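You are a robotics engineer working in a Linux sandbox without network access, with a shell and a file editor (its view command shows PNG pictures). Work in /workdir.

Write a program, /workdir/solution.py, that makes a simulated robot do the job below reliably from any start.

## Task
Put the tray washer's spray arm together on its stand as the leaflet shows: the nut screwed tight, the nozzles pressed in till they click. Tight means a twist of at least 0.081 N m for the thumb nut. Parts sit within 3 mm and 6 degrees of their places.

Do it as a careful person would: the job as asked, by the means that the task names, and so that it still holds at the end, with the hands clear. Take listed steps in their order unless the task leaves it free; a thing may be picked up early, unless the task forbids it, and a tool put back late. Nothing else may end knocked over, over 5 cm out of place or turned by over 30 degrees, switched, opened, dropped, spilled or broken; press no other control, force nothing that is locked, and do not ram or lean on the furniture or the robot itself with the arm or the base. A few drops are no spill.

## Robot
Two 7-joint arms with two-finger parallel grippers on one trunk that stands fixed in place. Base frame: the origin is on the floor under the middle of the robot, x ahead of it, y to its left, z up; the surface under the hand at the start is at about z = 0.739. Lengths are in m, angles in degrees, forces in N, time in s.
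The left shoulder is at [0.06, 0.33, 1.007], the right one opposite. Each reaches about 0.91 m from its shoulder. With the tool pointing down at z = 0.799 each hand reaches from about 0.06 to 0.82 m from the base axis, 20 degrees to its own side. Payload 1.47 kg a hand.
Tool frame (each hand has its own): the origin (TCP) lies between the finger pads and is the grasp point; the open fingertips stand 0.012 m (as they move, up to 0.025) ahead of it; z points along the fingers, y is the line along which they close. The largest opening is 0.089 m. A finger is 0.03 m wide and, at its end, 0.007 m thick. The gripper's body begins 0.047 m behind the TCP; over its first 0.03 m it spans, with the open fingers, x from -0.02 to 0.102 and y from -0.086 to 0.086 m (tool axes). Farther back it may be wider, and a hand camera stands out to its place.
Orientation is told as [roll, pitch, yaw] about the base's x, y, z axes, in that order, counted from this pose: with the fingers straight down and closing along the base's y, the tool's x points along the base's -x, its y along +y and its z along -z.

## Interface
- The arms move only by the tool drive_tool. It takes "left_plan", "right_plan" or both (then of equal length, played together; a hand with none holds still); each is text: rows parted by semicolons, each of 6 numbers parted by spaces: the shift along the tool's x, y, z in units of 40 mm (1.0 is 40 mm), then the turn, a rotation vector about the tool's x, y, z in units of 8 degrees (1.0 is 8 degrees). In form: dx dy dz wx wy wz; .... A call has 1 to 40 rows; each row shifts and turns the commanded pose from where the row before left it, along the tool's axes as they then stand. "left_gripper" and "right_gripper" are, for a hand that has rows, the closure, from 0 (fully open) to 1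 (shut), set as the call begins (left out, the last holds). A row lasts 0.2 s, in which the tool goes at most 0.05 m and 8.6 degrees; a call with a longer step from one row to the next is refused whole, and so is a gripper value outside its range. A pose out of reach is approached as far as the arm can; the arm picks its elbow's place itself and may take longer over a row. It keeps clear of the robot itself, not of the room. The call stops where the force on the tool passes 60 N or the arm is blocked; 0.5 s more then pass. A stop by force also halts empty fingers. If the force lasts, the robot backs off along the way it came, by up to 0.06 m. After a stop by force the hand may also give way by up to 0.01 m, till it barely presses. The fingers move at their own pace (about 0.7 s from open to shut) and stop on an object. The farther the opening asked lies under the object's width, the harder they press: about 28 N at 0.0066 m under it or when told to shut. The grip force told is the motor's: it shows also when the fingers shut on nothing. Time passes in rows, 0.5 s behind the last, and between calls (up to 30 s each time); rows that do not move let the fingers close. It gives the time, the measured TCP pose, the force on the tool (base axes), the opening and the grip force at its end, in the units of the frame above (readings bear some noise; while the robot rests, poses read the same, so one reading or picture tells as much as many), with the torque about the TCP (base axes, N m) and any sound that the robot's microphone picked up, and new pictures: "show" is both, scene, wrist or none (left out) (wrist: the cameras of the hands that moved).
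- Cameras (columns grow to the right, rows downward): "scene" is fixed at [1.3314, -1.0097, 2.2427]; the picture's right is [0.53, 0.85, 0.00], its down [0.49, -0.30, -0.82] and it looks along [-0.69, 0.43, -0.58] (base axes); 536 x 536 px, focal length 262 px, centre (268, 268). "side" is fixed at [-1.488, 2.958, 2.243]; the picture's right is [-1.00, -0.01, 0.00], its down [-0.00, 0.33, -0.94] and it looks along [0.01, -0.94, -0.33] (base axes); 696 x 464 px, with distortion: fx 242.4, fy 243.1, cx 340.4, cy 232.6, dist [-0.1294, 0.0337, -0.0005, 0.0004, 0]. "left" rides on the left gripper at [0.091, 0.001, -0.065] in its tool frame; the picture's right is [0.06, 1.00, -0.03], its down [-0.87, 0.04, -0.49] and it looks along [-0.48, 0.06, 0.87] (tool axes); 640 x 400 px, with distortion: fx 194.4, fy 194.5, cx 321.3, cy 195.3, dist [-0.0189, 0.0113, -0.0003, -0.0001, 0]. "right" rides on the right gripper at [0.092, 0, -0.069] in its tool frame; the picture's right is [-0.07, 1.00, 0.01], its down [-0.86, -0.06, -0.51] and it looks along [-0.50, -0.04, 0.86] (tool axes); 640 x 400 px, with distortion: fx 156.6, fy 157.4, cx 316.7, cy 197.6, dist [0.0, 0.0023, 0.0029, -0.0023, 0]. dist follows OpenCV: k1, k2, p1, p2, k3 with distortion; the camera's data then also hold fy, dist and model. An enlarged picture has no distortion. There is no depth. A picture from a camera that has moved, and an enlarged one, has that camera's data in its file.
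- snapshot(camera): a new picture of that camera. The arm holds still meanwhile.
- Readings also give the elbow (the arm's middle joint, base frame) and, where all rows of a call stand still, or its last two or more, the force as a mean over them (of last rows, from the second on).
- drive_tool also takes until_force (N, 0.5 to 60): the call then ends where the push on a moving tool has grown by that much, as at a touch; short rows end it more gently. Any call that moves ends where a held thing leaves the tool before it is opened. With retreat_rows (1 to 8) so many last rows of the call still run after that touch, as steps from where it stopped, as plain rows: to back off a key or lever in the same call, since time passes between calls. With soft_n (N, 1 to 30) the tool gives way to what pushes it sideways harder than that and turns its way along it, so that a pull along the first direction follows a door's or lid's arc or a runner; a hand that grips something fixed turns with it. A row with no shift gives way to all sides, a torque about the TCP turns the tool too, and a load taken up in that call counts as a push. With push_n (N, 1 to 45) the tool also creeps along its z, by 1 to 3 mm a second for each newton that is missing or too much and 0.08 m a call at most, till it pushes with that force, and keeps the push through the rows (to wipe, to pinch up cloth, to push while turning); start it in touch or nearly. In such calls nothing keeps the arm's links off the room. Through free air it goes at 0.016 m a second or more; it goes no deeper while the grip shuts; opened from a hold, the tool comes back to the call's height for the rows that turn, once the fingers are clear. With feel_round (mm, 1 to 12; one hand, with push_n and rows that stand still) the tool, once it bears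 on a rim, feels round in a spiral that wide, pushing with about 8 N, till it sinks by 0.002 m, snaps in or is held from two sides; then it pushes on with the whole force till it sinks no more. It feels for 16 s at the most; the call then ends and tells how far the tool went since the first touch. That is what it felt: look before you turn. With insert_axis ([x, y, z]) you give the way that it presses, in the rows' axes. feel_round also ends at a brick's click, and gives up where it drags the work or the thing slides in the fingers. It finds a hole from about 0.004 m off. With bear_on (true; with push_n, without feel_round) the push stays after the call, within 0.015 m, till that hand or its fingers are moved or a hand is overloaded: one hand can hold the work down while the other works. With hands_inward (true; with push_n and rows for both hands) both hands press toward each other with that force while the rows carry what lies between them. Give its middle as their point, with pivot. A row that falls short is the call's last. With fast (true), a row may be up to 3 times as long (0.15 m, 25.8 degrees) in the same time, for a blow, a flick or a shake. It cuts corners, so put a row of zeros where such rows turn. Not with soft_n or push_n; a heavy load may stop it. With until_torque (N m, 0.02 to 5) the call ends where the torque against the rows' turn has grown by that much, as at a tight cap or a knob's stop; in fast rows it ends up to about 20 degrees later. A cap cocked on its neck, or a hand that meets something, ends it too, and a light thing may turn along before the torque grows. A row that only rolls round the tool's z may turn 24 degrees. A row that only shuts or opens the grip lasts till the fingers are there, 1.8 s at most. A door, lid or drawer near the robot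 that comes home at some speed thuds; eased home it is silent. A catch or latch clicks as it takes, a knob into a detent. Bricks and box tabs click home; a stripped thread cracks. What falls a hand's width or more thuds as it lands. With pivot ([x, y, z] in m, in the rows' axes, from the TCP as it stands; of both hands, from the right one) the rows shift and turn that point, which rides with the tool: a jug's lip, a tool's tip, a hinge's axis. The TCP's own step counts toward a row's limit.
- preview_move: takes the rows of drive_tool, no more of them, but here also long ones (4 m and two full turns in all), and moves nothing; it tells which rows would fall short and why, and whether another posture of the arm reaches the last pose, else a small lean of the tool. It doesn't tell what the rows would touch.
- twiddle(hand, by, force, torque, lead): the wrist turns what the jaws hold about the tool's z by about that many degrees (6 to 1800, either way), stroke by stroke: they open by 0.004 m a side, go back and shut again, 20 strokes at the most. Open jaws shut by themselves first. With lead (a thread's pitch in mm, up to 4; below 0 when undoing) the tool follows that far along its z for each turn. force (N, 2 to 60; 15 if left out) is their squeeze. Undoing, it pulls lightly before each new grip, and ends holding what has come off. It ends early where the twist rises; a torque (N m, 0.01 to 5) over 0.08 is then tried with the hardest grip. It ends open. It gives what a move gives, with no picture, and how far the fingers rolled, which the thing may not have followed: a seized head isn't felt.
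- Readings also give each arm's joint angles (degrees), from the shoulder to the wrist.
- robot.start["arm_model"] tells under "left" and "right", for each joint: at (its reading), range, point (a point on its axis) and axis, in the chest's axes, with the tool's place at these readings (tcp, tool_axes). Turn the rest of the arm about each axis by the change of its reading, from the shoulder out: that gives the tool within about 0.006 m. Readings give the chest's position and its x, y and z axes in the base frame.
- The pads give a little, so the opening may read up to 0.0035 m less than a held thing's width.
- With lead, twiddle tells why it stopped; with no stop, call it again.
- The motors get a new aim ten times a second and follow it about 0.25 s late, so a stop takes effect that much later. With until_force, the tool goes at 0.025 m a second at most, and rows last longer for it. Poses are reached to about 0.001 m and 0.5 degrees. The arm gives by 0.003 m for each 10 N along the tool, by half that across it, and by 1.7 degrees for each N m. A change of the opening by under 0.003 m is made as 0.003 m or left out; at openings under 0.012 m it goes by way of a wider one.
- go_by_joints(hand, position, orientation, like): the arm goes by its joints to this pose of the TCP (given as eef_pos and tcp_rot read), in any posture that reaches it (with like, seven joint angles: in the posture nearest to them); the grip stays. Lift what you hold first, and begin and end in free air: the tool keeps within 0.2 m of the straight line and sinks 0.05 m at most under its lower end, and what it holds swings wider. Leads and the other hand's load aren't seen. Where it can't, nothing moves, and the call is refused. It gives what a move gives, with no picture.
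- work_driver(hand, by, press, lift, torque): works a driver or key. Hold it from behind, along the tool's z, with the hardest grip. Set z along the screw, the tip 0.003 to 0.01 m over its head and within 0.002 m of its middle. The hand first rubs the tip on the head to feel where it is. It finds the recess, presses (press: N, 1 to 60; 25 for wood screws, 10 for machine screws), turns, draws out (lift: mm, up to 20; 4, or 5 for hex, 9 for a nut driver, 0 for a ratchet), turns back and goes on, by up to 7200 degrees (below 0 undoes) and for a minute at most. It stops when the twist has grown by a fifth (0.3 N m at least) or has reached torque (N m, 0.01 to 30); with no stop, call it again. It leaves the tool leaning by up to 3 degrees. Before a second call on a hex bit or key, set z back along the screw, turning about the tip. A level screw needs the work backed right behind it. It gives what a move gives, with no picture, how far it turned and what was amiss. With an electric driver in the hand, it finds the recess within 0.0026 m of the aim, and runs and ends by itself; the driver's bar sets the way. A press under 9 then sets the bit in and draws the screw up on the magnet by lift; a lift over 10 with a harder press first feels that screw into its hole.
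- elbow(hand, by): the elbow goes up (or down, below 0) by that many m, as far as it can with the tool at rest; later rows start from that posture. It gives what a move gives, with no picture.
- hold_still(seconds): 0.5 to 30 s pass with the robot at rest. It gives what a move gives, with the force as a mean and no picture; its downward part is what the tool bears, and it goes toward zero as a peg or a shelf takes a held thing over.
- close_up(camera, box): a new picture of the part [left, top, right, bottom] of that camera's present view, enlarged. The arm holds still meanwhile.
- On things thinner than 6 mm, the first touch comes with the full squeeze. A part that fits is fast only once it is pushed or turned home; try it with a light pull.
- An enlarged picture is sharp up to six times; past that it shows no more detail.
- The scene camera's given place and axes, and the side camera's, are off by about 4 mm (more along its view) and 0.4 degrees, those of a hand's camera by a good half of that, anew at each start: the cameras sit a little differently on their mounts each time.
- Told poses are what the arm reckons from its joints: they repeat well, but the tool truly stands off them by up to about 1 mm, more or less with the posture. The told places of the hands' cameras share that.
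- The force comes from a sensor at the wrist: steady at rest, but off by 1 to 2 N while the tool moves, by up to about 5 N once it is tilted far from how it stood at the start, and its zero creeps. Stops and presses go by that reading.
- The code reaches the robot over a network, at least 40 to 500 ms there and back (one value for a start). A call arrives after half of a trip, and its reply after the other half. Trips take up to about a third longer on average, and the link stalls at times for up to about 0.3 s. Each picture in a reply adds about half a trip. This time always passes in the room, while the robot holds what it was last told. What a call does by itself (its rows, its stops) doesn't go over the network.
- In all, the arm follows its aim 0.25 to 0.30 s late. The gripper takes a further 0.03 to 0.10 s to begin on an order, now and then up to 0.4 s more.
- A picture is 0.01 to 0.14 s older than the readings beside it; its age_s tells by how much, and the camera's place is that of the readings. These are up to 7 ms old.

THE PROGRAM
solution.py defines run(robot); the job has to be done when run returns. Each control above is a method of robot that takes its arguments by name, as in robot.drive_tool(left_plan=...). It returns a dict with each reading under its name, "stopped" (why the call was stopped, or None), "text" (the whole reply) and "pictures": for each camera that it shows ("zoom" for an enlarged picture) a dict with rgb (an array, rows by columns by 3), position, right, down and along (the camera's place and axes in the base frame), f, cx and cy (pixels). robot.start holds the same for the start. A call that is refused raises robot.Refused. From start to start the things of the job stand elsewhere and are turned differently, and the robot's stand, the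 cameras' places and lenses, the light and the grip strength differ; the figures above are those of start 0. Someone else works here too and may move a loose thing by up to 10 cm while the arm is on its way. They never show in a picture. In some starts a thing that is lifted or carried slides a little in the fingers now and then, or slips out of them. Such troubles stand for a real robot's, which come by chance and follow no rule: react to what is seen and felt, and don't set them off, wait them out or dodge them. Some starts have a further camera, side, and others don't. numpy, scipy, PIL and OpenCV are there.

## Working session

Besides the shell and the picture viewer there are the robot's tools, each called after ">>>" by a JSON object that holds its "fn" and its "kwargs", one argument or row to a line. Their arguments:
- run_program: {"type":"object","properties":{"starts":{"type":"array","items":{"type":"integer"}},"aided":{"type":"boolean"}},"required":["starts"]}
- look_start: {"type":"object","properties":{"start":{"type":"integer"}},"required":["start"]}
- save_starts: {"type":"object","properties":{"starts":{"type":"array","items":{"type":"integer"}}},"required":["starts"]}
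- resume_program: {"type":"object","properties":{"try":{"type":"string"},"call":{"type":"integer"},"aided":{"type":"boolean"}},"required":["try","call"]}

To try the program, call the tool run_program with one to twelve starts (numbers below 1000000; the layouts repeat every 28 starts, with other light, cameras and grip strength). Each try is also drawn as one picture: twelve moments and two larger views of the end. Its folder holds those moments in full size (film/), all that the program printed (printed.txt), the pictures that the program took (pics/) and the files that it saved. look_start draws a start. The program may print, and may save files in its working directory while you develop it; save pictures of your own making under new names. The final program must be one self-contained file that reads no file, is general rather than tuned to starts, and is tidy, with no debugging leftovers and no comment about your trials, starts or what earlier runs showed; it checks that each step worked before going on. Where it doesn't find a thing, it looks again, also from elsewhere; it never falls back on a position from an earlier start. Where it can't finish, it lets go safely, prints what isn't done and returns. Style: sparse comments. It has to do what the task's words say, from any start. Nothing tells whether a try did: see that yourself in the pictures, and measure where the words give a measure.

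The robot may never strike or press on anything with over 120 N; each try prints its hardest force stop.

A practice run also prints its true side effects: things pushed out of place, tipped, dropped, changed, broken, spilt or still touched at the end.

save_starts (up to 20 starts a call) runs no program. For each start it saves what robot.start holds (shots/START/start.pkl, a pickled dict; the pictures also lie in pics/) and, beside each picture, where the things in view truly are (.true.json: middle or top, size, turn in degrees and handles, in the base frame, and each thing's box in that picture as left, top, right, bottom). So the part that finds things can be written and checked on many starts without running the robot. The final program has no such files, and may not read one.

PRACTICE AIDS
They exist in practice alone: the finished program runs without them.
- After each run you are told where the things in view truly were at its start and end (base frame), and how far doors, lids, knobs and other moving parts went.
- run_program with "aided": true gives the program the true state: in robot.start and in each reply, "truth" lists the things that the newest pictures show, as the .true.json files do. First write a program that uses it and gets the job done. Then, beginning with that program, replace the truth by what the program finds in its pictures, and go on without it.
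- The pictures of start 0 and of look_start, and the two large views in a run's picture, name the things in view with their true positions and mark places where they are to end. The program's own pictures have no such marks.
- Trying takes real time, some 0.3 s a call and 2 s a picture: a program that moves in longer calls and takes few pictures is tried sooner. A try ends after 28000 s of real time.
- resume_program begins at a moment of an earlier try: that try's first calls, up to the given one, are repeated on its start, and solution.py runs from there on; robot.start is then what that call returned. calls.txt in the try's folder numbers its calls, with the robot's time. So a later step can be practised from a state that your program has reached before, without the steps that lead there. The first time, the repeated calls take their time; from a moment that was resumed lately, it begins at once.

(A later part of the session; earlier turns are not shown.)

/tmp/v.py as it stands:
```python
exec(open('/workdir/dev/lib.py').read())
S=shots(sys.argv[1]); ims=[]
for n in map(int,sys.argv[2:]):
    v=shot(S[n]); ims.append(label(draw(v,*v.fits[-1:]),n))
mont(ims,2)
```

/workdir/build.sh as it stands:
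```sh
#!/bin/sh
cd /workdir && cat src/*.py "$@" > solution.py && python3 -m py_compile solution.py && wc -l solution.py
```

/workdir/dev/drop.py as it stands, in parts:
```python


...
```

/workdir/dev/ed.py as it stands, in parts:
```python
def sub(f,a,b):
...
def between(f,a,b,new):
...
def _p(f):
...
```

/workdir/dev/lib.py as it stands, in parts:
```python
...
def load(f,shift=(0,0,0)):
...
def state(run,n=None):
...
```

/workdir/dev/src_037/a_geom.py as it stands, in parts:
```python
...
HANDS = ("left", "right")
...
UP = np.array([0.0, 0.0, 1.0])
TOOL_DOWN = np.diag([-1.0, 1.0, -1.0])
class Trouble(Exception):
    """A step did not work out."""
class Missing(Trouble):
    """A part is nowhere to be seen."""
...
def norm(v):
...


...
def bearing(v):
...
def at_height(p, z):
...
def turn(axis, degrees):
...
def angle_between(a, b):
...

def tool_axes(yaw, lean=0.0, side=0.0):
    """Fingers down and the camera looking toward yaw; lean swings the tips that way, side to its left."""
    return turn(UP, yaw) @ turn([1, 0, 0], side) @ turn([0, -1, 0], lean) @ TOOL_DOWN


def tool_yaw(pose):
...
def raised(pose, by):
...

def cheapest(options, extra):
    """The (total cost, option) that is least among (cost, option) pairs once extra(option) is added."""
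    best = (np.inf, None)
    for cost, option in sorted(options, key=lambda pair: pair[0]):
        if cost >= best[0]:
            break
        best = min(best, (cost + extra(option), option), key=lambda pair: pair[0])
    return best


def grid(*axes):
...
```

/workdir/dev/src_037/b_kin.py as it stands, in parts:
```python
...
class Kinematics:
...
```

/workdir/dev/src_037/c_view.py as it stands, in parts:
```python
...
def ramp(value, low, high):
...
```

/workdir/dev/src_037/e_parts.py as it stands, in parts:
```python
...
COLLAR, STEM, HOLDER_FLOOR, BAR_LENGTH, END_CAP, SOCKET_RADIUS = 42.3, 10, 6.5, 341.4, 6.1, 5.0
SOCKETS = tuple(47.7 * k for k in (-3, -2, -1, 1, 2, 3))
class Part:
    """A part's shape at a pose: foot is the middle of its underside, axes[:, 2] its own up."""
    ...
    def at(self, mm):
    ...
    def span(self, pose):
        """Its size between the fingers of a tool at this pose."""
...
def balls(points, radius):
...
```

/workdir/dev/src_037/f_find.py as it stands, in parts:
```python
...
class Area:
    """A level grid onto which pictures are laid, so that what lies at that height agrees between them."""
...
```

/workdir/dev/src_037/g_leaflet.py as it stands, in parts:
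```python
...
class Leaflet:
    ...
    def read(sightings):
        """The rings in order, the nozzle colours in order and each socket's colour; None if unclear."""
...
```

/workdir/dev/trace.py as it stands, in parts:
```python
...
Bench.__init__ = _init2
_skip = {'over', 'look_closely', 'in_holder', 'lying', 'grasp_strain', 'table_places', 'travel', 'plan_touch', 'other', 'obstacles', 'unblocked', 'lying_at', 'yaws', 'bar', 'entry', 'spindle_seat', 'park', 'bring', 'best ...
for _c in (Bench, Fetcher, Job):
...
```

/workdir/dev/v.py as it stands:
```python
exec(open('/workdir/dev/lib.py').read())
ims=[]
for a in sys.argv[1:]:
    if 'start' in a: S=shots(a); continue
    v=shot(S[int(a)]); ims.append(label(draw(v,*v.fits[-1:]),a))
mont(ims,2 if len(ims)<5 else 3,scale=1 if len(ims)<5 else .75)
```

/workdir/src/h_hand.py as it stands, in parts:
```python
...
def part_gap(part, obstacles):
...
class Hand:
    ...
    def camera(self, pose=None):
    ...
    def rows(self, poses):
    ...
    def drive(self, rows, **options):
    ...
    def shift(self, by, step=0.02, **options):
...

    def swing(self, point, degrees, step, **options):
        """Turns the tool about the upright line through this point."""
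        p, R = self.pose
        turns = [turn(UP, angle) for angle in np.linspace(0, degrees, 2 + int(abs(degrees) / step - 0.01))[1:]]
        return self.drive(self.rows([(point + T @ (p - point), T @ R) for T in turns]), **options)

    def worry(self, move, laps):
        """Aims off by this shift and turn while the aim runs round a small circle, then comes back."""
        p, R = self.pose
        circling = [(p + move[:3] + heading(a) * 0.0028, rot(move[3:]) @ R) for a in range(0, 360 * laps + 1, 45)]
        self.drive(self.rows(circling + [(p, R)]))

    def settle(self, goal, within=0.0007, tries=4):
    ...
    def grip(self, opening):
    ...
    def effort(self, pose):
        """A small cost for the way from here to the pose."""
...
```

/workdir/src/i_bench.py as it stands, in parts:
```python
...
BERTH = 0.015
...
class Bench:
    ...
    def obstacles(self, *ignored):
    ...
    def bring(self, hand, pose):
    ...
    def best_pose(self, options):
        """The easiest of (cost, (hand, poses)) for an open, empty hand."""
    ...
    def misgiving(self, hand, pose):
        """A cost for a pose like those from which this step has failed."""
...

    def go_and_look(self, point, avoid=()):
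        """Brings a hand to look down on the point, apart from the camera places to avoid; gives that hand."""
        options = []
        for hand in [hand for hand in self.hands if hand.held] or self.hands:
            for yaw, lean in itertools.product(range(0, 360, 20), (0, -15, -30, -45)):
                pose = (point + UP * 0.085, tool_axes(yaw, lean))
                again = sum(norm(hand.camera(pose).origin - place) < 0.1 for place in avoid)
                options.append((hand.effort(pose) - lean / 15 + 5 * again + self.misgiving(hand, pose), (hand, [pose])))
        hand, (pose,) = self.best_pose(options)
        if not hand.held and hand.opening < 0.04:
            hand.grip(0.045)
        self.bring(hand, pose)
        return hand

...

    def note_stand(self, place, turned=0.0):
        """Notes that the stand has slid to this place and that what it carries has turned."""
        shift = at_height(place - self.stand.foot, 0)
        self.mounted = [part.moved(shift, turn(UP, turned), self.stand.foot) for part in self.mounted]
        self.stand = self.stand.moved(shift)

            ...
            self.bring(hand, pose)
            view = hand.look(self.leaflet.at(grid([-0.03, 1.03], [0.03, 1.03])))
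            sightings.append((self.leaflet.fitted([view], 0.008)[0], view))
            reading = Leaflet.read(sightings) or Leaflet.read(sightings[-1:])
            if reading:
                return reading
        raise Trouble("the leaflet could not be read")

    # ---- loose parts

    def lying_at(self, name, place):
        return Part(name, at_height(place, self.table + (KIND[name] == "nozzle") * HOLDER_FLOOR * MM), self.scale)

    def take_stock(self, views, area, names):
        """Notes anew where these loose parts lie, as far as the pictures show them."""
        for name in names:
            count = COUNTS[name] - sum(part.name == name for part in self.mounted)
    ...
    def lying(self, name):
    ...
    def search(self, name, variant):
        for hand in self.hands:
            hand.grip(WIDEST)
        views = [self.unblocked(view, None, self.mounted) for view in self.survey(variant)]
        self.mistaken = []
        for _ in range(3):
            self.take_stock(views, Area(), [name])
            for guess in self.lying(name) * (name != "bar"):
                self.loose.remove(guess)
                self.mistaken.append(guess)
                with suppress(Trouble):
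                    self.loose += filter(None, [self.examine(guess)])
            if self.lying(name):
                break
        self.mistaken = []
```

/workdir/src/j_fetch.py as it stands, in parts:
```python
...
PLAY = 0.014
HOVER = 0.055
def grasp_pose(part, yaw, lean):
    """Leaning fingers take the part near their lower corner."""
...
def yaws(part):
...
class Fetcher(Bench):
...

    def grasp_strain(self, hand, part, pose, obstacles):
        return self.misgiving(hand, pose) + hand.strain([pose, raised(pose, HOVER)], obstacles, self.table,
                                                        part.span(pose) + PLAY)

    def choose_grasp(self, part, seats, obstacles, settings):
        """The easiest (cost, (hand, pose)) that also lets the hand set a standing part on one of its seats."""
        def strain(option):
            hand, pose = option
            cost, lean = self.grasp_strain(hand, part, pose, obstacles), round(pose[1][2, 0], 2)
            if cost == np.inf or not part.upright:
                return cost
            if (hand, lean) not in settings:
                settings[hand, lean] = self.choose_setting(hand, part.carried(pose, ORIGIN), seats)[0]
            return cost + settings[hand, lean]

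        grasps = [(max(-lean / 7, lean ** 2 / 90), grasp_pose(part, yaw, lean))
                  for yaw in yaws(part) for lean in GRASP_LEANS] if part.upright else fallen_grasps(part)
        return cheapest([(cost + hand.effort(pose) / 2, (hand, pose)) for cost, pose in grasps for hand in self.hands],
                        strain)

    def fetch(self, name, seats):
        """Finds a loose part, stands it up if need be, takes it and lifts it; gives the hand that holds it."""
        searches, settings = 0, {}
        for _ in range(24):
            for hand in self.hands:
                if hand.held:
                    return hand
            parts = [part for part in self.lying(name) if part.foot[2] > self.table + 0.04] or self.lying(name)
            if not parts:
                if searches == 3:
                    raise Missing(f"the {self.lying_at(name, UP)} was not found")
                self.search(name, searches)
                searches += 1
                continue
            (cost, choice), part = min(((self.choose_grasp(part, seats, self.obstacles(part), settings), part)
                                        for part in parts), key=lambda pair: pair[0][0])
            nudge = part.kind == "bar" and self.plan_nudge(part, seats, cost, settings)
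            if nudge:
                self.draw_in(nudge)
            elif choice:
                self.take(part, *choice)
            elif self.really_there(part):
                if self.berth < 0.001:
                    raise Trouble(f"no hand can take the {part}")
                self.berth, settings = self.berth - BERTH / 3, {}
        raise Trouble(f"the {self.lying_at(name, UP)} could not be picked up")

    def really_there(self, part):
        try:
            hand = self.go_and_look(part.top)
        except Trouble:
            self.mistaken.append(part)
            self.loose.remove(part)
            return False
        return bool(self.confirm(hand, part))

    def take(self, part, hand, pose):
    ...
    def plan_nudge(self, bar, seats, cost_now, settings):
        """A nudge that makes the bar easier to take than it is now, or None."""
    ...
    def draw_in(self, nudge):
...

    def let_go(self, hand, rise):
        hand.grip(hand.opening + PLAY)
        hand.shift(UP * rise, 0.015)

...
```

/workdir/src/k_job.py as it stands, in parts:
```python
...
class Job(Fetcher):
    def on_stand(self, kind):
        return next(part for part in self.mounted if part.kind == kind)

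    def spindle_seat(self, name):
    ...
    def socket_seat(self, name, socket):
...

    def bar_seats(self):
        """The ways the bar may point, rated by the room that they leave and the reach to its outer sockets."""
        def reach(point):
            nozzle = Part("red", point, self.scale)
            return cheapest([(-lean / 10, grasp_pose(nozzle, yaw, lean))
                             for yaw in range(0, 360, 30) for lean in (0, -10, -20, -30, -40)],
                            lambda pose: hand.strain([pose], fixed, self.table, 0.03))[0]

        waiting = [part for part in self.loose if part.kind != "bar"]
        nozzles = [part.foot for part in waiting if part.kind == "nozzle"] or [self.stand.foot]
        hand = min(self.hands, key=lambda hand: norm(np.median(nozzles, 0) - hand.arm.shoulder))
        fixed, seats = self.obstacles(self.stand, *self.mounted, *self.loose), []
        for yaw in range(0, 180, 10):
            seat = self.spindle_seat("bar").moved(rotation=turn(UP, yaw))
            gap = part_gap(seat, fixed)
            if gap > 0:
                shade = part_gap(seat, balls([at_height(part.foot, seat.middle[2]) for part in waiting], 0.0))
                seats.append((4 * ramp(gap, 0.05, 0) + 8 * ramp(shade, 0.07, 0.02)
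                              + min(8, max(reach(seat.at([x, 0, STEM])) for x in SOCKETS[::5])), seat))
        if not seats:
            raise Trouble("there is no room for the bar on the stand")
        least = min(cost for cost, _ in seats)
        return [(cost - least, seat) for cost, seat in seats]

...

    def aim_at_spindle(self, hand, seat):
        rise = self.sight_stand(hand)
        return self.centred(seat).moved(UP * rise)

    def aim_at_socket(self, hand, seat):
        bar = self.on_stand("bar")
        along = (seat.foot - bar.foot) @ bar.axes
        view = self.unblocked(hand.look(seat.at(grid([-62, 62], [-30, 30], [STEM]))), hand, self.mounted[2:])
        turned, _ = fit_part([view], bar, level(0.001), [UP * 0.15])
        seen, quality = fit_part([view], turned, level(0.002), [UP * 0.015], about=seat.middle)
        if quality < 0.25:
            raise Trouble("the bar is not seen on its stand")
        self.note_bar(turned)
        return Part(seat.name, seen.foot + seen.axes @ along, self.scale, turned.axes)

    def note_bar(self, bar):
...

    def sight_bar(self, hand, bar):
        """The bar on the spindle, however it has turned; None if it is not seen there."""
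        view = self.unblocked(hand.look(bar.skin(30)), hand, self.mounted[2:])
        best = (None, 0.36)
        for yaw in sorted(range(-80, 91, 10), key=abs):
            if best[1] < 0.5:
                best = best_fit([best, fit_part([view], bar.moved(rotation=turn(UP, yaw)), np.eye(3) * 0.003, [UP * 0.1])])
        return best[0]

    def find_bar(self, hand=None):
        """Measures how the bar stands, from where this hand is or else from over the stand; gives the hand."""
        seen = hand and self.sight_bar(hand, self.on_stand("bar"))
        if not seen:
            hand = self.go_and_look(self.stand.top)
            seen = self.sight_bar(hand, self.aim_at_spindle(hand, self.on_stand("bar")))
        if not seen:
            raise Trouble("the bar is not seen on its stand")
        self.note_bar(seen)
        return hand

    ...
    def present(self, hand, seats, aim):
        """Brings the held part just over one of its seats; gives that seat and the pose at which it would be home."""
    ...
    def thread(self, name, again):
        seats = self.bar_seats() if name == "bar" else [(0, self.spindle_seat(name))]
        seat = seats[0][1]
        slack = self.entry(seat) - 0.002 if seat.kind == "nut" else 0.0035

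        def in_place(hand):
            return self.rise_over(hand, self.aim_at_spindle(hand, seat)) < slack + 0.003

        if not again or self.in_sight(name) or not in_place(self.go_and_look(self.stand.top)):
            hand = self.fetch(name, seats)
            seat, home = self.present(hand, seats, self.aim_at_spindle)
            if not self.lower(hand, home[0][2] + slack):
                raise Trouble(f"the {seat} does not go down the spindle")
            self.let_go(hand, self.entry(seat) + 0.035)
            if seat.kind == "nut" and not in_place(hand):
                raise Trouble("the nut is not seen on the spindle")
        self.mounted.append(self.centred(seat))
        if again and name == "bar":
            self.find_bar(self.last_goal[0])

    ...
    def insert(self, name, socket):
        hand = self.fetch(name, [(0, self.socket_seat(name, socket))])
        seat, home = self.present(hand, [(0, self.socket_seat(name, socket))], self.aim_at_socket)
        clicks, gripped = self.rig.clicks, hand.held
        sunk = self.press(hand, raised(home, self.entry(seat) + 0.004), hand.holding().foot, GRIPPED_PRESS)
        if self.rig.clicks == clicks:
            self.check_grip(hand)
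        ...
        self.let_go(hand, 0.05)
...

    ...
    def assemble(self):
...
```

View /workdir/pics/a.png

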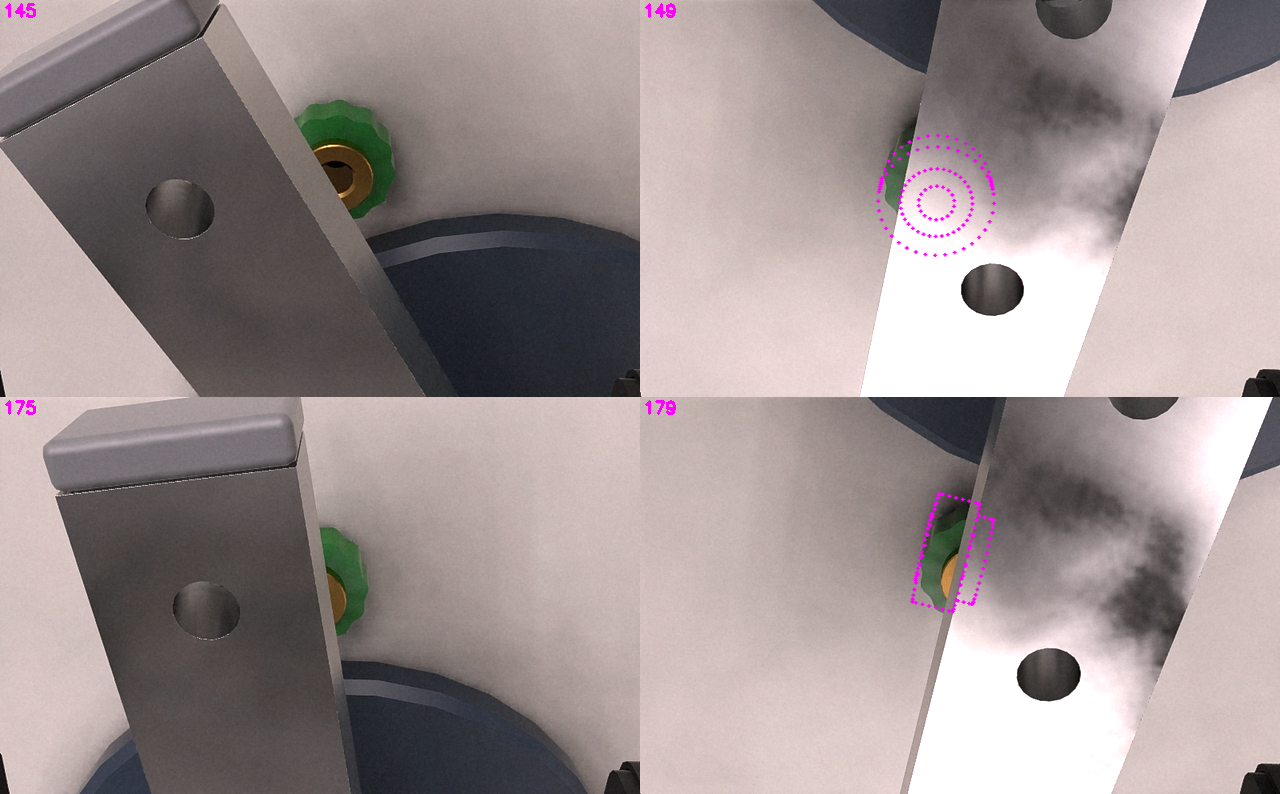

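```bash
cd /workdir && for r in 041_start3 041_start10; do echo == $r; cat runs/$r/printed.txt | tail -8 | cut -c1-200; grep -n "search\|examine\|really_there\|!!" runs/$r/log.txt | tail -28 | sed 's/  */ /g' | cut -c1-150; done
```

```text
== 041_start3
#45 the fingers missed the black ring
#59 the black ring has left the fingers
#137 the bar has left the fingers
#361 the blue nozzle has left the fingers
#411 the blue nozzle has left the fingers
#583 the blue nozzle has left the fingers
#687 the blue nozzle was not found
Stopped: the blue nozzle was not found. Not done: pressing in a blue nozzle, pressing in a red nozzle, pressing in a red nozzle, trying the nut once more.
679: > examine <blue [750.8 -86 818.5] y130.7 t0.0>
768: !! take Trouble('the blue nozzle has left the fingers')
788: > examine <blue [689.7 -11.5 818.5] y128.2 t0.0>
861: > search blue 0
885: > examine <blue [554 -149 758.5] y0.0 t0.0 err[-3 1 -6.5] tt90>
899: = examine <blue [556.6 -150.2 765] y-73.4 t90.0 err[-0.4 -0.2 -0] tt90> 
900: > examine <blue [539 -257 758.5] y0.0 t0.0 err[-1 1 -6.5] tt90>
913: = examine <blue [539.5 -257.7 764.7] y32.4 t90.0 err[-0.5 0.3 -0.3] tt90> 
940: > examine <blue [600 120 750.7] y43.4 t0.0>
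954: = examine <blue [600.1 120.7 750.7] y0.0 t0.0 err[-0.9 -0.3 -1.3] tt0> 
1040: > examine <blue [480 60 748] y30.3 t90.0>
1054: = examine <blue [480.6 59.9 748.1] y30.4 t90.0 err[0.6 -0.1 1.1] tt90> 
1083: > examine <blue [480 0 750.8] y29.6 t0.3>
1097: = examine <blue [480.6 0.3 750.7] y0.0 t0.0 err[-0.4 0.3 -1.3] tt0> 
1119: !! present Trouble('the blue nozzle has left the fingers')
1139: > examine <blue [658.3 26.7 818.5] y129.3 t0.0>
1151: > search blue 0
1175: > examine <blue [638 28 758.5] y0.0 t0.0>
1192: > examine <blue [656 -11 758.5] y0.0 t0.0>
1208: > search blue 1
1232: > examine <blue [644 22 758.5] y0.0 t0.0>
1244: > search blue 2
1268: > examine <blue [641 19 758.5] y0.0 t0.0>
1279: > examine <blue [650 55 758.5] y0.0 t0.0>
1295: = examine <blue [644.3 32.7 750.3] y-74.8 t110.6 err[-3.7 -0.3 2.3] tt90> 
1296: > really_there <blue [644.3 32.7 750.3] y-74.8 t110.6 err[-3.7 -0.3 2.3] tt90>
1308: = really_there False 
1309: !! fetch Missing('the blue nozzle was not found')
== 041_start10
#79 the bar has left the fingers
#140 the black ring has left the fingers
#282 the blue nozzle has left the fingers
#332 the blue nozzle has left the fingers
#562 the blue nozzle was not found
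Stopped: the blue nozzle was not found. Not done: pressing in a blue nozzle, pressing in a red nozzle, pressing in a red nozzle, trying the nut once more.
160: > search bar 0
270: !! take Trouble('the black ring has left the fingers')
289: > search black 0
313: > examine <black [626 -281 742.5] y0.0 t0.0 err[-4 0 -0.5] tt180>
327: = examine <black [629.1 -281.2 742.4] y0.0 t0.0 err[-0.9 -0.2 -0.6] tt180> 
547: !! take Trouble('the blue nozzle has left the fingers')
567: > examine <blue [629.1 -71.2 815] y89.9 t0.0>
656: !! take Trouble('the blue nozzle has left the fingers')
676: > examine <blue [630 23.2 815] y89.4 t0.0>
748: > search blue 0
772: > examine <blue [740 217 756.6] y0.0 t0.0 err[1 -1 -6.4] tt90>
786: = examine <blue [739.2 219.1 764.5] y-44.3 t90.0 err[0.2 1.1 1.5] tt90> 
787: > examine <blue [668 136 756.6] y0.0 t0.0 err[1 -1 9.6] tt90>
800: = examine <blue [667.3 137.4 746.3] y0.2 t90.0 err[0.3 0.4 -0.7] tt90> 
826: > examine <blue [600 180 746] y150.0 t90.0>
840: = examine <blue [596.5 182.2 746.3] y-30.3 t90.0 err[0.5 0.2 -0.7] tt90> 
865: > examine <blue [600 180 748.9] y-179.6 t0.1>
880: = examine <blue [599.9 179.5 748.9] y0.0 t0.0 err[-0.1 0.5 -2.1] tt0> 
953: > search blue 0
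977: > examine <blue [665 133 756.6] y0.0 t0.0 err[-2 -4 9.6] tt90>
991: = examine <blue [667.3 137.5 746.3] y1.3 t90.0 err[0.3 0.5 -0.7] tt90> 
1001: > search blue 1
1025: > examine <blue [668 142 756.6] y0.0 t0.0 err[1 5 9.6] tt90>
1039: = examine <blue [667.5 137.3 746.3] y0.9 t90.0 err[0.5 0.3 -0.7] tt90> 
1050: > search blue 2
1074: > examine <blue [668 148 756.6] y0.0 t0.0>
1088: = examine <blue [667.5 137.2 746.3] y1.2 t90.0 err[0.5 0.2 -0.7] tt90> 
1099: !! fetch Missing('the blue nozzle was not found')
```

```bash
cd /workdir && sed -n 975,1002p runs/041_start10/log.txt | sed 's/  */ /g' | cut -c1-160; echo; sed -n 1175,1207p runs/041_start3/log.txt | grep "close_up\|examine" | sed 's/  */ /g' | cut -c1-160;  sed -n 1279,1309p runs/041_start3/log.txt | sed 's/  */ /g' | grep -v "^ *#.*go_by" | cut -c1-160
```

```text
 = survey (10) 
 > take_stock (10) . (blue)
 > examine <blue [665 133 756.6] y0.0 t0.0 err[-2 -4 9.6] tt90>
 > go_and_look [0.665 0.133 0.7696] ()
 #494 t709 go_by r p[520.2 -550.4 1119.8] r[-0 0 155] F[-0.5 0.1 0.1] w89.0 T-0.01 
 #495 t711 go_by l p[665.2 133.5 854.9] r[0 -0 -120] F[0.5 0.5 0.4] w88.3 T0.0 
 = go_and_look left 
 #496 close_up l
 > go_and_look [0.665 0.133 0.7696] ([0.7052 0.2086 0.9194])
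 #497 t714 go_by l p[664.8 133.4 854.6] r[0 -0 160] F[0.1 -0.3 0.2] w88.3 T0.01 
 = go_and_look left 
 #498 close_up l
 fit <blue [666.9 140.1 746.1] y-2.9 t25.8 err[-0.1 3.1 -0.9] tt90> q0.30 
 fit <blue [663.1 145.3 747] y1.1 t163.8 err[-3.9 8.3 0] tt90> q0.26 
 fit <blue [666.5 140 744.6] y7.0 t77.7 err[-0.5 3 -2.4] tt90> q0.23 
 fit <blue [664.4 137.9 748.1] y41.4 t97.5 err[-2.6 0.9 1.1] tt90> q0.19 
 = examine <blue [667.3 137.5 746.3] y1.3 t90.0 err[0.3 0.5 -0.7] tt90> 
 > take <blue [667.3 137.5 746.3] y1.3 t90.0 err[0.3 0.5 -0.7] tt90> left ([668.2 137.6 766.5] y1 l-10)
 #499 t720 drive l gripper=0.563 p[664.9 133.3 855.1] r[0 -0 160] F[0.6 0 0.2] w38.7 T0.01 
 #500 t724 go_by l p[668.4 137.2 821.1] r[0 10 1] F[0.5 0.4 0.2] w38.7 T0.02 
 > confirm left <blue [667.3 137.5 746.3] y1.3 t90.0 err[0.3 0.5 -0.7] tt90>
 #501 close_up l
 fit <blue [670.5 142 746.3] y-1.9 t90.0 err[3.5 5 -0.7] tt90> q0.25 
 > look_round left <blue [667.3 137.5 746.3] y1.3 t90.0 err[0.3 0.5 -0.7] tt90>
 #502 snapshot l
 > take_stock (.) . (red, blue)
 > search blue 1
 #503 t726 drive l gripper=0 p[668.4 137.2 821.2] r[0 10 1] F[0.4 0.2 0.3] w89.0 T0.01 

 > examine <blue [638 28 758.5] y0.0 t0.0>
 #615 close_up r
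 #619 close_up r
 > examine <blue [656 -11 758.5] y0.0 t0.0>
 #621 close_up r
 #625 close_up r
 > examine <blue [650 55 758.5] y0.0 t0.0>
 > go_and_look [0.65 0.055 0.7715] ()
 = go_and_look left 
 #678 close_up l
 > go_and_look [0.65 0.055 0.7715] ([0.7315 0.0263 0.9245])
 = go_and_look left 
 #682 close_up l
 fit <blue [651.8 34.3 740.5] y0.2 t8.7 err[3.8 1.3 -7.5] tt90> q0.20 
 fit <blue [644.8 35.9 739.4] y1.4 t158.7 err[-3.2 2.9 -8.6] tt90> q0.19 
 fit <blue [651.1 38.1 744.9] y13.4 t93.6 err[3.1 5.1 -3.1] tt90> q0.15 
 fit <blue [648.5 32.8 740.8] y54.8 t82.5 err[0.5 -0.2 -7.2] tt90> q0.15 
 = examine <blue [644.3 32.7 750.3] y-74.8 t110.6 err[-3.7 -0.3 2.3] tt90> 
 > really_there <blue [644.3 32.7 750.3] y-74.8 t110.6 err[-3.7 -0.3 2.3] tt90>
 > go_and_look [0.6539 0.0404 0.7457]
 = go_and_look left 
 > confirm left <blue [644.3 32.7 750.3] y-74.8 t110.6 err[-3.7 -0.3 2.3] tt90>
 #686 close_up l
 fit <blue [643.1 35.7 750.3] y-68.7 t110.6 err[-4.9 2.7 2.3] tt90> q0.13 
 > look_round left <blue [644.3 32.7 750.3] y-74.8 t110.6 err[-3.7 -0.3 2.3] tt90>
 #687 snapshot l
 > take_stock (.) . (red, blue)
 = really_there False 
 !! fetch Missing('the blue nozzle was not found')
```

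```bash
cd /workdir && python3 dev/v.py 041_start10 498 501 502 041_start3 678 682 687
```

```text
(no output)
```

View /workdir/pics/a.png

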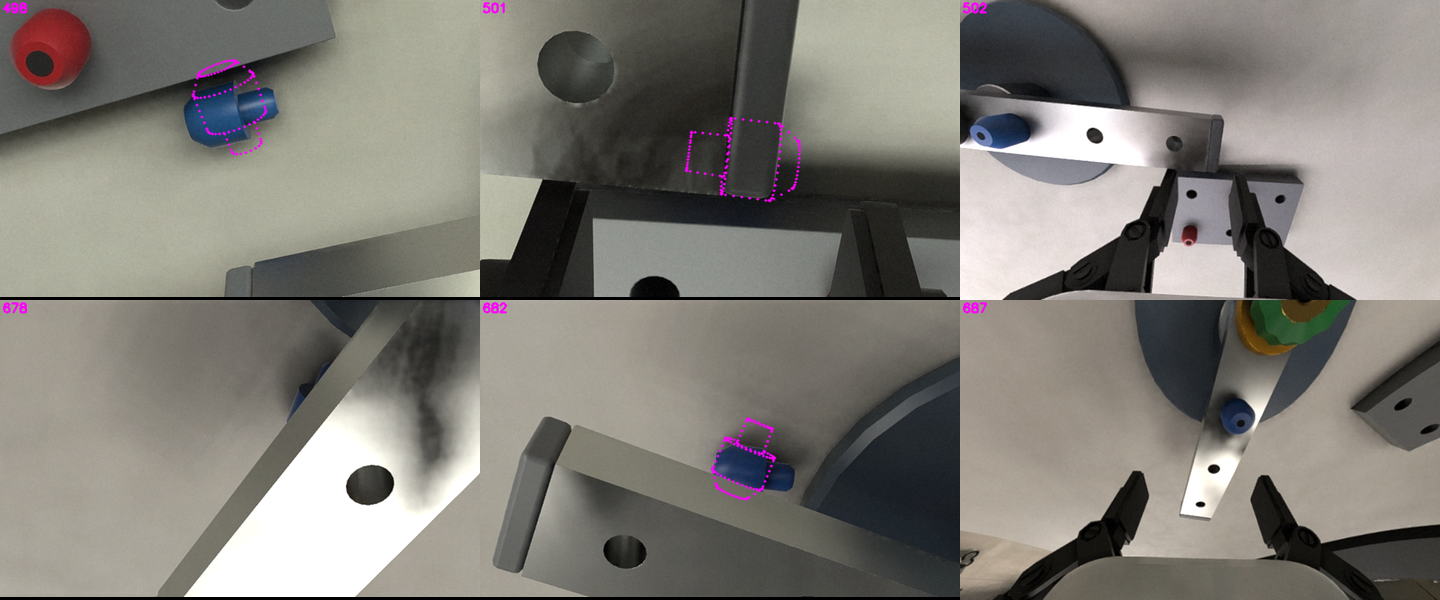

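```bash
cd /workdir && cp -r src dev/src_041 && cat dev/rs.py dev/e1.py dev/ed.py
```

```text
import pickle as _pk
np.set_printoptions(precision=1,suppress=True)
def job(robot,n,stand,scale):
    class R: start=_pk.load(open(f'/workdir/shots/{n}/start.pkl','rb'))
    J=Job(R); J.rig.robot=robot; J.rig.state.update(robot.start); J.scale=scale; J.stand=Part('stand',stand,scale); J.table=stand[2]
    call=J.rig.call
    def c(control,**k):
        r=call(control,**k); h='left' if 'left_plan' in k else 'right'; S=J.rig.state
        if control=='drive_tool' and J.verbose==1: print('%.1f:%.0f%s%s'%(S[h+'_eef_pos'][2]*1e3,S[h+'_contact_force'][2],'*' if r.get('heard') else '','!' if r['stopped'] else ''),end=' ')
        if control=='drive_tool' and J.verbose==2: print('t%.1f'%S['time_s'],np.array(S[h+'_eef_pos'])*1e3,S[h+'_tcp_rot'],S[h+'_contact_force'],r.get('heard') or '',(r['stopped'] or '')[:60])
        return r
    J.rig.call=c; J.verbose=1
    return J
def tr(robot,hand):
    o=robot.snapshot(camera=hand.name); print()
    for t in o['truth']:
        if t['name'] in('spray arm',) or 'nozzle' in t['name'] and norm((np.array(t['centre'])-hand.pose[0])[:2])<.03: print(t['name'],t['centre'],t['yaw'],t['tilt'])
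def run(robot):
    J=job(robot,44,[.740,.029,.737],1.0); J.verbose=1; h=J.hands[1]; n=[0]
    def w(move):
        p, R = h.pose; n[0]+=1
        if n[0]>=6: print(h.drive(h.rows([(p + move[:3] + heading(a) * 0.003, rot(move[3:]) @ R) for a in range(0, 721, 45)] + [(p, R)]))['stopped'])
    h.worry=w
    print(J.press(h,h.pose,np.array([.765,-.013,.83]),49)); tr(robot,h)
def sub(f,a,b):
    f=_p(f); s=open(f).read(); assert s.count(a)==1,(f,a,s.count(a)); open(f,'w').write(s.replace(a,b))
def between(f,a,b,new):
    f=_p(f); s=open(f).read(); i=s.index(a); j=s.index(b,i+1) if b else len(s); open(f,'w').write(s[:i]+new+s[j:])
def _p(f):
    import glob
    return glob.glob('/workdir/src/'+f+'_*.py')[0] if len(f)==1 else f
```

```bash
cd /workdir && cat > /tmp/e.py <<'EOF'
exec(open('/workdir/dev/ed.py').read())
import re
k=open(_p('k')).read()
def cut(name):
    global k
    m=re.search(r'    def %s\(.*?\n\n(?=    def |    # ----)'%name,k,re.S); k=k.replace(m.group(0),''); return m.group(0)
moved=''.join(cut(n) for n in ('on_stand','centred','aim_at_spindle','note_bar','sight_bar','find_bar'))
open(_p('k'),'w').write(k)
s=open(_p('i')).read()
m=re.search(r'    def read_leaflet\(.*?\n\n(?=    # ----)',s,re.S); leaflet=m.group(0); s=s.replace(leaflet,'')
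on_stand,rest=moved.split('\n\n',1)
s=s.replace('    def note_stand(',leaflet+'    # ---- the stand and what it carries\n\n'+on_stand+'\n\n    def note_stand(')
s=s.replace('    # ---- loose parts',rest+'    # ---- loose parts')
m=re.search(r'\n    def search\(.*',s,re.S); search=m.group(0); s=s.replace(search,'')
open(_p('i'),'w').write(s)

sub('i','''    def go_and_look(''','''    def screened(self, hand, pose, point):
        """Whether the stand or what it carries hides the point from the camera at this pose."""
        solid = np.vstack([part.solid() for part in [self.stand] + self.mounted])
        solid = solid[solid[:, 2] > point[2] + 0.02]
        return (cdist(np.linspace(point, hand.camera(pose).origin, 30), solid[:, :3]) < solid[:, 3] + 0.008).any()

    def go_and_look(''')
sub('i','''                options.append((hand.effort(pose) - lean / 15 + 5 * again + self.misgiving(hand, pose), (hand, [pose])))
        hand, (pose,) = self.best_pose(options)
        if not hand.held''','''                doubts = 5 * again + 6 * self.screened(hand, pose, point) + self.misgiving(hand, pose)
                options.append((hand.effort(pose) - lean / 15 + doubts, (hand, [pose])))
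        hand, (pose,) = self.best_pose(options)
        if not hand.held''')

between('k','    def bar_seats(','    def aim_at_socket(','''    def bar_seats(self):
        seats = [self.spindle_seat("bar").moved(rotation=turn(UP, yaw)) for yaw in range(0, 180, 10)]
        costs = [self.awkwardness(seat) for seat in seats]
        if min(costs) == np.inf:
            raise Trouble("there is no room for the bar on the stand")
        return [(cost - min(costs), seat) for cost, seat in zip(costs, seats) if cost < np.inf]

''')
sub('k','''            hand = self.fetch(name, seats)
''','''            hand = self.fetch(name, lambda: seats)
''')
sub('k','''        hand = self.fetch(name, [(0, self.socket_seat(name, socket))])
        seat, home = self.present(hand, [(0, self.socket_seat(name, socket))], self.aim_at_socket)
''','''        def seats():
            return [(0, self.socket_seat(name, socket))]

        hand = self.fetch(name, seats)
        seat, home = self.present(hand, seats(), self.aim_at_socket)
''')

sub('a','''def cheapest(''','''def swung(pose, point, degrees):
    """The pose turned about the upright line through this point."""
    T = turn(UP, degrees)
    return point + T @ (pose[0] - point), T @ pose[1]


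def cheapest(''')
sub('a','''def tool_axes(yaw, lean=0.0, side=0.0):
    """Fingers down and the camera looking toward yaw; lean swings the tips that way, side to its left."""
    return turn(UP, yaw) @ turn([1, 0, 0], side) @ turn([0, -1, 0], lean) @ TOOL_DOWN''','''def tool_axes(yaw, lean=0.0):
    """Fingers down and the camera looking toward yaw; lean swings the tips that way."""
    return turn(UP, yaw) @ turn([0, -1, 0], lean) @ TOOL_DOWN''')
between('h','    def swing(','    def worry(','''    def swing(self, point, degrees, step, **options):
        angles = np.linspace(0, degrees, 2 + int(abs(degrees) / step - 0.01))[1:]
        return self.drive(self.rows([swung(self.pose, point, angle) for angle in angles]), **options)

''')

between('j','    def grasp_strain(','    def choose_grasp(','''    def grasp_strain(self, hand, part, pose, obstacles):
        hover = raised(pose, HOVER)
        return (self.misgiving(hand, pose) + 6 * self.screened(hand, hover, part.middle)
                + hand.strain([pose, hover], obstacles, self.table, part.span(pose) + PLAY))

''')
between('j','    def fetch(','    def really_there(','''    def fetch(self, name, seats):
        """Finds a loose part for one of seats(), stands it up if need be and lifts it; gives the hand that holds it."""
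        searches = 0
        for _ in range(24):
            for hand in self.hands:
                if hand.held:
                    return hand
            parts = [part for part in self.lying(name) if part.foot[2] > self.table + 0.04] or self.lying(name)
            if not parts:
                if searches == 3:
                    raise Missing(f"the {self.lying_at(name, UP)} was not found")
                self.search(name, searches)
                searches += 1
                continue
            self.uncover()
            settings = {}
            (cost, choice), part = min(((self.choose_grasp(part, seats(), self.obstacles(part), settings), part)
                                        for part in parts), key=lambda pair: pair[0][0])
            nudge = part.kind == "bar" and self.plan_nudge(part, seats(), cost, settings)
            if nudge:
                self.draw_in(nudge)
            elif choice:
                self.take(part, *choice)
            elif self.really_there(part):
                if self.berth < 0.001:
                    raise Trouble(f"no hand can take the {part}")
                self.berth -= BERTH / 3
        raise Trouble(f"the {self.lying_at(name, UP)} could not be picked up")
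'''+search.replace('''            self.take_stock(views, Area(), [name])
''','''            self.take_stock(views, Area(), [name])
            self.uncover()
''')+'\n')
sub('j','''    def let_go(''','''    def awkwardness(self, bar):
        """A cost for the bar pointing so on its stand: for the room it leaves, the parts it covers and its reach."""
        def reach(point):
            nozzle = Part("red", point, self.scale)
            return cheapest([(-lean / 10, grasp_pose(nozzle, yaw, lean))
                             for yaw in range(0, 360, 30) for lean in (0, -10, -20, -30, -40)],
                            lambda pose: hand.strain([pose], fixed, self.table, 0.03))[0]

        waiting = [part for part in self.loose if part.kind != "bar" and part.foot[2] < bar.foot[2]]
        nozzles = [part.foot for part in waiting if part.kind == "nozzle"] or [self.stand.foot]
        hand = min(self.hands, key=lambda hand: norm(np.median(nozzles, 0) - hand.arm.shoulder))
        fixed = self.obstacles(self.stand, *self.mounted, *self.loose)
        gap = part_gap(bar, fixed)
        if gap <= 0:
            return np.inf
        shade = part_gap(bar, balls([at_height(part.middle, bar.middle[2]) for part in waiting], 0.0))
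        return (4 * ramp(gap, 0.05, 0) + 8 * ramp(shade, 0.07, 0.02) + 8 * (shade < 0.02)
                + min(8, max(reach(bar.at([x, 0, STEM])) for x in SOCKETS[::5])))

    def plan_bar_turn(self, bar):
        """A hand, its pose astride the mounted bar and a turn that leaves the bar much less awkward; or None."""
        def strain(option):
            hand, pose, degrees = option
            path = [swung(pose, bar.foot, angle) for angle in np.linspace(degrees, 0, 4)]
            return (hand.strain([pose, raised(pose, HOVER)], at_rest, self.table, bar.width + PLAY)
                    + hand.strain([raised(path[0], HOVER)] + path, fixed, self.table, bar.width + PLAY)) / 2

        now, options = self.awkwardness(bar), []
        for sense in (-1, 1) if now > 4 else ():
            for degrees in sense * np.arange(10, 91, 10):
                cost = self.awkwardness(bar.moved(rotation=turn(UP, degrees))) + abs(degrees) / 60
                if cost == np.inf:
                    break
                for hand, (along, yaw, lean) in itertools.product(
                        self.hands, grid((-119, -72, 72, 119), yaws(bar), (0, -15, -30)) if cost < now - 4 else []):
                    pose = grasp_pose(bar.moved(bar.at([along, 0, 0]) - bar.foot), yaw, lean)
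                    options.append((cost + hand.effort(pose) / 4 - lean / 30 + self.misgiving(hand, pose),
                                    (hand, pose, degrees)))
        at_rest, fixed = self.obstacles(bar), self.obstacles(self.stand, *self.mounted)
        return cheapest(options, strain)[1]

    def uncover(self):
        """Turns the mounted bar off loose parts that lie under it, or back into easy reach."""
        plan = len(self.mounted) > 1 and self.plan_bar_turn(self.on_stand("bar"))
        if not plan:
            return
        (hand, pose, degrees), bar = plan, self.on_stand("bar")
        hand.grip(bar.width + PLAY)
        self.bring(hand, raised(pose, HOVER))
        seen = self.sight_bar(hand, bar)
        if not seen or angle_between(seen.axes[:, 0], bar.axes[:, 0]) > 10:
            self.find_bar()
            return
        pose = swung(pose, bar.foot, bearing(seen.axes[:, 0] @ bar.axes))
        hand.settle(raised(pose, 0.04), 0.002)
        if not hand.shift(pose[0] - hand.pose[0], 0.004, until_force=4)["stopped"]:
            hand.swing(bar.foot, degrees + 4 * np.sign(degrees), 2.5, until_force=4)
        hand.shift(UP * HOVER)
        self.note_bar(seen.moved(rotation=turn(UP, tool_yaw(hand.pose) - tool_yaw(pose))))
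        self.find_bar(hand)

    def let_go(''')
sub('dev/trace.py',"_skip = {'over',","_skip = {'over', 'screened', 'awkwardness',")
EOF
python3 /tmp/e.py && ./build.sh dev/trace.py dev/drop.py && grep -n "def \|# ----" src/i_bench.py | awk -F'def |\\(' '{printf "%s ", $2}' && sed -n 1,32p src/k_job.py
```

```text
2149 solution.py
 __init__ other in_holder obstacles travel park bring best_pose misgiving screened go_and_look unblocked  survey explore measure_stand read_leaflet  on_stand note_stand sight_stand centred aim_at_spindle note_bar sight_bar find_bar  lying_at take_stock look_closely sight examine lying in_sight confirm look_round 

# ---------------------------------------------------------------- the job

TIGHT = 0.105
GRIPPED_PRESS, HARDEST_PRESS = 19, 49
BAR_SAG = 0.075


class Job(Fetcher):
    def spindle_seat(self, name):
        return Part(name, self.mounted[-1].top if self.mounted else self.stand.at([0, 0, COLLAR]), self.scale)

    def socket_seat(self, name, socket):
        bar = self.on_stand("bar")
        return Part(name, bar.at([socket, 0, HEIGHT["bar"] - STEM]), self.scale, bar.axes)

    def bar_seats(self):
        seats = [self.spindle_seat("bar").moved(rotation=turn(UP, yaw)) for yaw in range(0, 180, 10)]
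        costs = [self.awkwardness(seat) for seat in seats]
        if min(costs) == np.inf:
            raise Trouble("there is no room for the bar on the stand")
        return [(cost - min(costs), seat) for cost, seat in zip(costs, seats) if cost < np.inf]

    def aim_at_socket(self, hand, seat):
        bar = self.on_stand("bar")
        along = (seat.foot - bar.foot) @ bar.axes
        view = self.unblocked(hand.look(seat.at(grid([-62, 62], [-30, 30], [STEM]))), hand, self.mounted[2:])
        turned, _ = fit_part([view], bar, level(0.001), [UP * 0.15])
        seen, quality = fit_part([view], turned, level(0.002), [UP * 0.015], about=seat.middle)
        if quality < 0.25:
            raise Trouble("the bar is not seen on its stand")
```

```bash
cd /workdir && cat > /tmp/t.py <<'EOF'
exec(open('/workdir/dev/lib.py').read())
for run,name,p in (('041_start1','green',(.613,.146)),('041_start3','blue',(.648,.033)),('041_start10','blue',(.667,.137))):
    D=pickle.load(open(f'/workdir/runs/{run}/states.pkl','rb'))
    J=state(run,max(D)); bar=J.on_stand('bar')
    t=time.time(); print(run,'yaw',round(bearing(bar.axes[:,0])),'plain cost %.1f'%J.awkwardness(bar), J.plan_bar_turn(bar) is not None)
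    J.loose.append(J.lying_at(name,p)); print(' with part %.1f'%J.awkwardness(bar),[round(float(J.awkwardness(bar.moved(rotation=turn(UP,d)))),1) for d in range(-90,91,10)])
    t=time.time(); plan=J.plan_bar_turn(bar); print(' ',plan and (plan[0].name,plan[1][0],round(tool_yaw(plan[1])),plan[2]),'%.1fs'%(time.time()-t))
    if plan:
        J.note_stand(J.stand.foot,plan[2]); J.loose.pop(); plan=J.plan_bar_turn(J.on_stand('bar')); print('  back',plan and (plan[0].name,plan[1][0],plan[2]))
EOF
python3 /tmp/t.py
```

```text
041_start1 yaw 130 plain cost 4.0 False
 with part 20.0 [11.6, 10.3, 6.6, 5.2, 5.4, 6.5, 9.1, 18.0, 18.1, 20.0, 22.3, inf, inf, inf, inf, inf, inf, inf, 11.6]
  ('left', array([0.5999, 0.1475, 0.821 ]), 130, np.int64(-50)) 0.2s
  back None
041_start3 yaw 129 plain cost 3.7 False
 with part 19.7 [14.4, 13.2, 11.1, 5.8, 3.3, 4.9, 6.8, 8.7, 17.9, 19.7, 21.9, 22.8, inf, inf, inf, inf, 9.7, 12.1, 14.4]
  ('left', array([0.6428, 0.0456, 0.823 ]), 129, np.int64(-40)) 0.3s
  back None
041_start10 yaw 90 plain cost 2.0 False
 with part 9.8 [inf, inf, inf, inf, inf, inf, 9.2, 18.1, 17.1, 9.8, 5.4, 2.6, 4.4, 6.5, inf, inf, inf, inf, inf]
  ('left', array([0.6289, 0.0935, 0.8171]), 90, np.int64(20)) 0.1s
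  back None
```

```bash
cd /workdir && cat > dev/resume.py <<'EOF'


# dev: resume from a stored Trouble
import pickle as _pk2, re as _re, json as _js
def run(robot):
    best = None
    for name, n in _js.load(open('/workdir/dev/resume.json')):
        D = _pk2.load(open(f'/workdir/runs/{name}/states.pkl', 'rb'))[n]
        d = sum(norm(np.array(D['state'][h + '_eef_pos']) - robot.start[h + '_eef_pos']) for h in HANDS)
        if best is None or d < best[0]: best = (d, name, D)
    _, name, D = best; log = open(f'/workdir/runs/{name}/log.txt').read()
    def obj(o):
        if isinstance(o, tuple) and o[0] in ('Part', 'Leaflet'): x = object.__new__(globals()[o[0]]); vars(x).update(o[1]); return x
        return [obj(x) for x in o] if isinstance(o, list) else o
    class R: start = _pk2.load(open('/workdir/shots/0/start.pkl', 'rb'))
    J = Job(R); J.rig.robot = robot; J.rig.state.update(D.pop('state')); J.rig.state.update(robot.start)
    errs = [np.array(s.split(), float) / [1e3, 1e3, 1e3, 1] for s in _re.findall(r"'\[(.*?)\]'", log.strip().split('\n')[-1])]
    for h, held, m, e in zip(J.hands, D.pop('held'), D.pop('mounts'), errs):
        h.held = obj(held); vars(h.mount).update(m); h.mount_error = e; h.arm = Kinematics(J.rig.state['arm_model'][h.name], np.array(J.rig.state['chest position']))
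    for k, v in D.items(): setattr(J, k, obj(v))
    words = _re.findall(r'\w+', _re.search(r'= read_leaflet (.*)', log).group(1))
    J.explore = lambda: None; J.read_leaflet = lambda: (words[:2], words[2:4], words[4:10])
    steps = list(J.steps()); k = len(J.mounted); J.steps = lambda: steps[k + (k > 3):]
    low = min(J.hands, key=lambda h: h.pose[0][2]); J.last_goal = (low, low.pose)
    J.assemble()
EOF
echo '[["041_start1",117],["041_start3",583],["041_start10",332]]' > dev/resume.json; ./build.sh dev/resume.py dev/trace.py; for r in "1 117" "3 583" "10 332"; do set -- $r; grep -m1 "^ *$2[ :.]" runs/041_start$1/calls.txt | cut -c1-150; done
```

```text
2162 solution.py
117 153.7 s drive_tool
583 838.5 s go_by_joints
332 497.7 s drive_tool
```

>>> {"fn": "resume_program", "kwargs": {
  "try": "041_start1",
  "call": 117,
  "aided": true
}}

```text
start 1: the program ran to its end; ended at 670 s after 376 calls; force stops 0; side effects: none; picture: runs/042_start1/film.png
truly, at the start (base frame, m): spindle stand middle [0.679, 0.051, 0.789], turned -88.0 degrees; black bearing ring middle [0.766, -0.118, 0.744], turned -79.0 degrees; yellow bearing ring middle [0.688, 0.319, 0.744], turned -59.0 degrees; spray arm middle [0.469, 0.272, 0.749], turned -106.0 degrees; red nozzle middle [0.52, -0.231, 0.76], turned 129.0 degrees; blue nozzle middle [0.583, -0.314, 0.76], turned -155.0 degrees; blue nozzle middle [0.551, -0.272, 0.76], turned -169.0 degrees; blue nozzle middle [0.565, -0.198, 0.76], turned -172.0 degrees; blue nozzle middle [0.596, -0.239, 0.76], turned -105.0 degrees; red nozzle middle [0.627, -0.28, 0.76], turned 37.0 degrees; thumb nut middle [0.664, 0.199, 0.747], turned -65.0 degrees; nozzle holder middle [0.574, -0.256, 0.748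], turned -53.0 degrees
truly, at the end (base frame, m): spindle stand middle [0.679, 0.051, 0.789], turned -88.0 degrees; black bearing ring middle [0.68, 0.051, 0.789], turned -130.0 degrees; yellow bearing ring middle [0.68, 0.051, 0.82], turned -145.0 degrees; spray arm middle [0.68, 0.051, 0.805], turned 73.0 degrees; red nozzle middle [0.636, -0.091, 0.818], turned 172.0 degrees; blue nozzle middle [0.65, -0.044, 0.818], turned -111.0 degrees; blue nozzle middle [0.665, 0.004, 0.818], turned 130.0 degrees; blue nozzle middle [0.695, 0.098, 0.818], turned 139.0 degrees; blue nozzle middle [0.71, 0.146, 0.818], turned -167.0 degrees; red nozzle middle [0.724, 0.193, 0.818], turned -11.0 degrees; thumb nut middle [0.679, 0.051, 0.834], turned -145.0 degrees
The spray arm is assembled.
```

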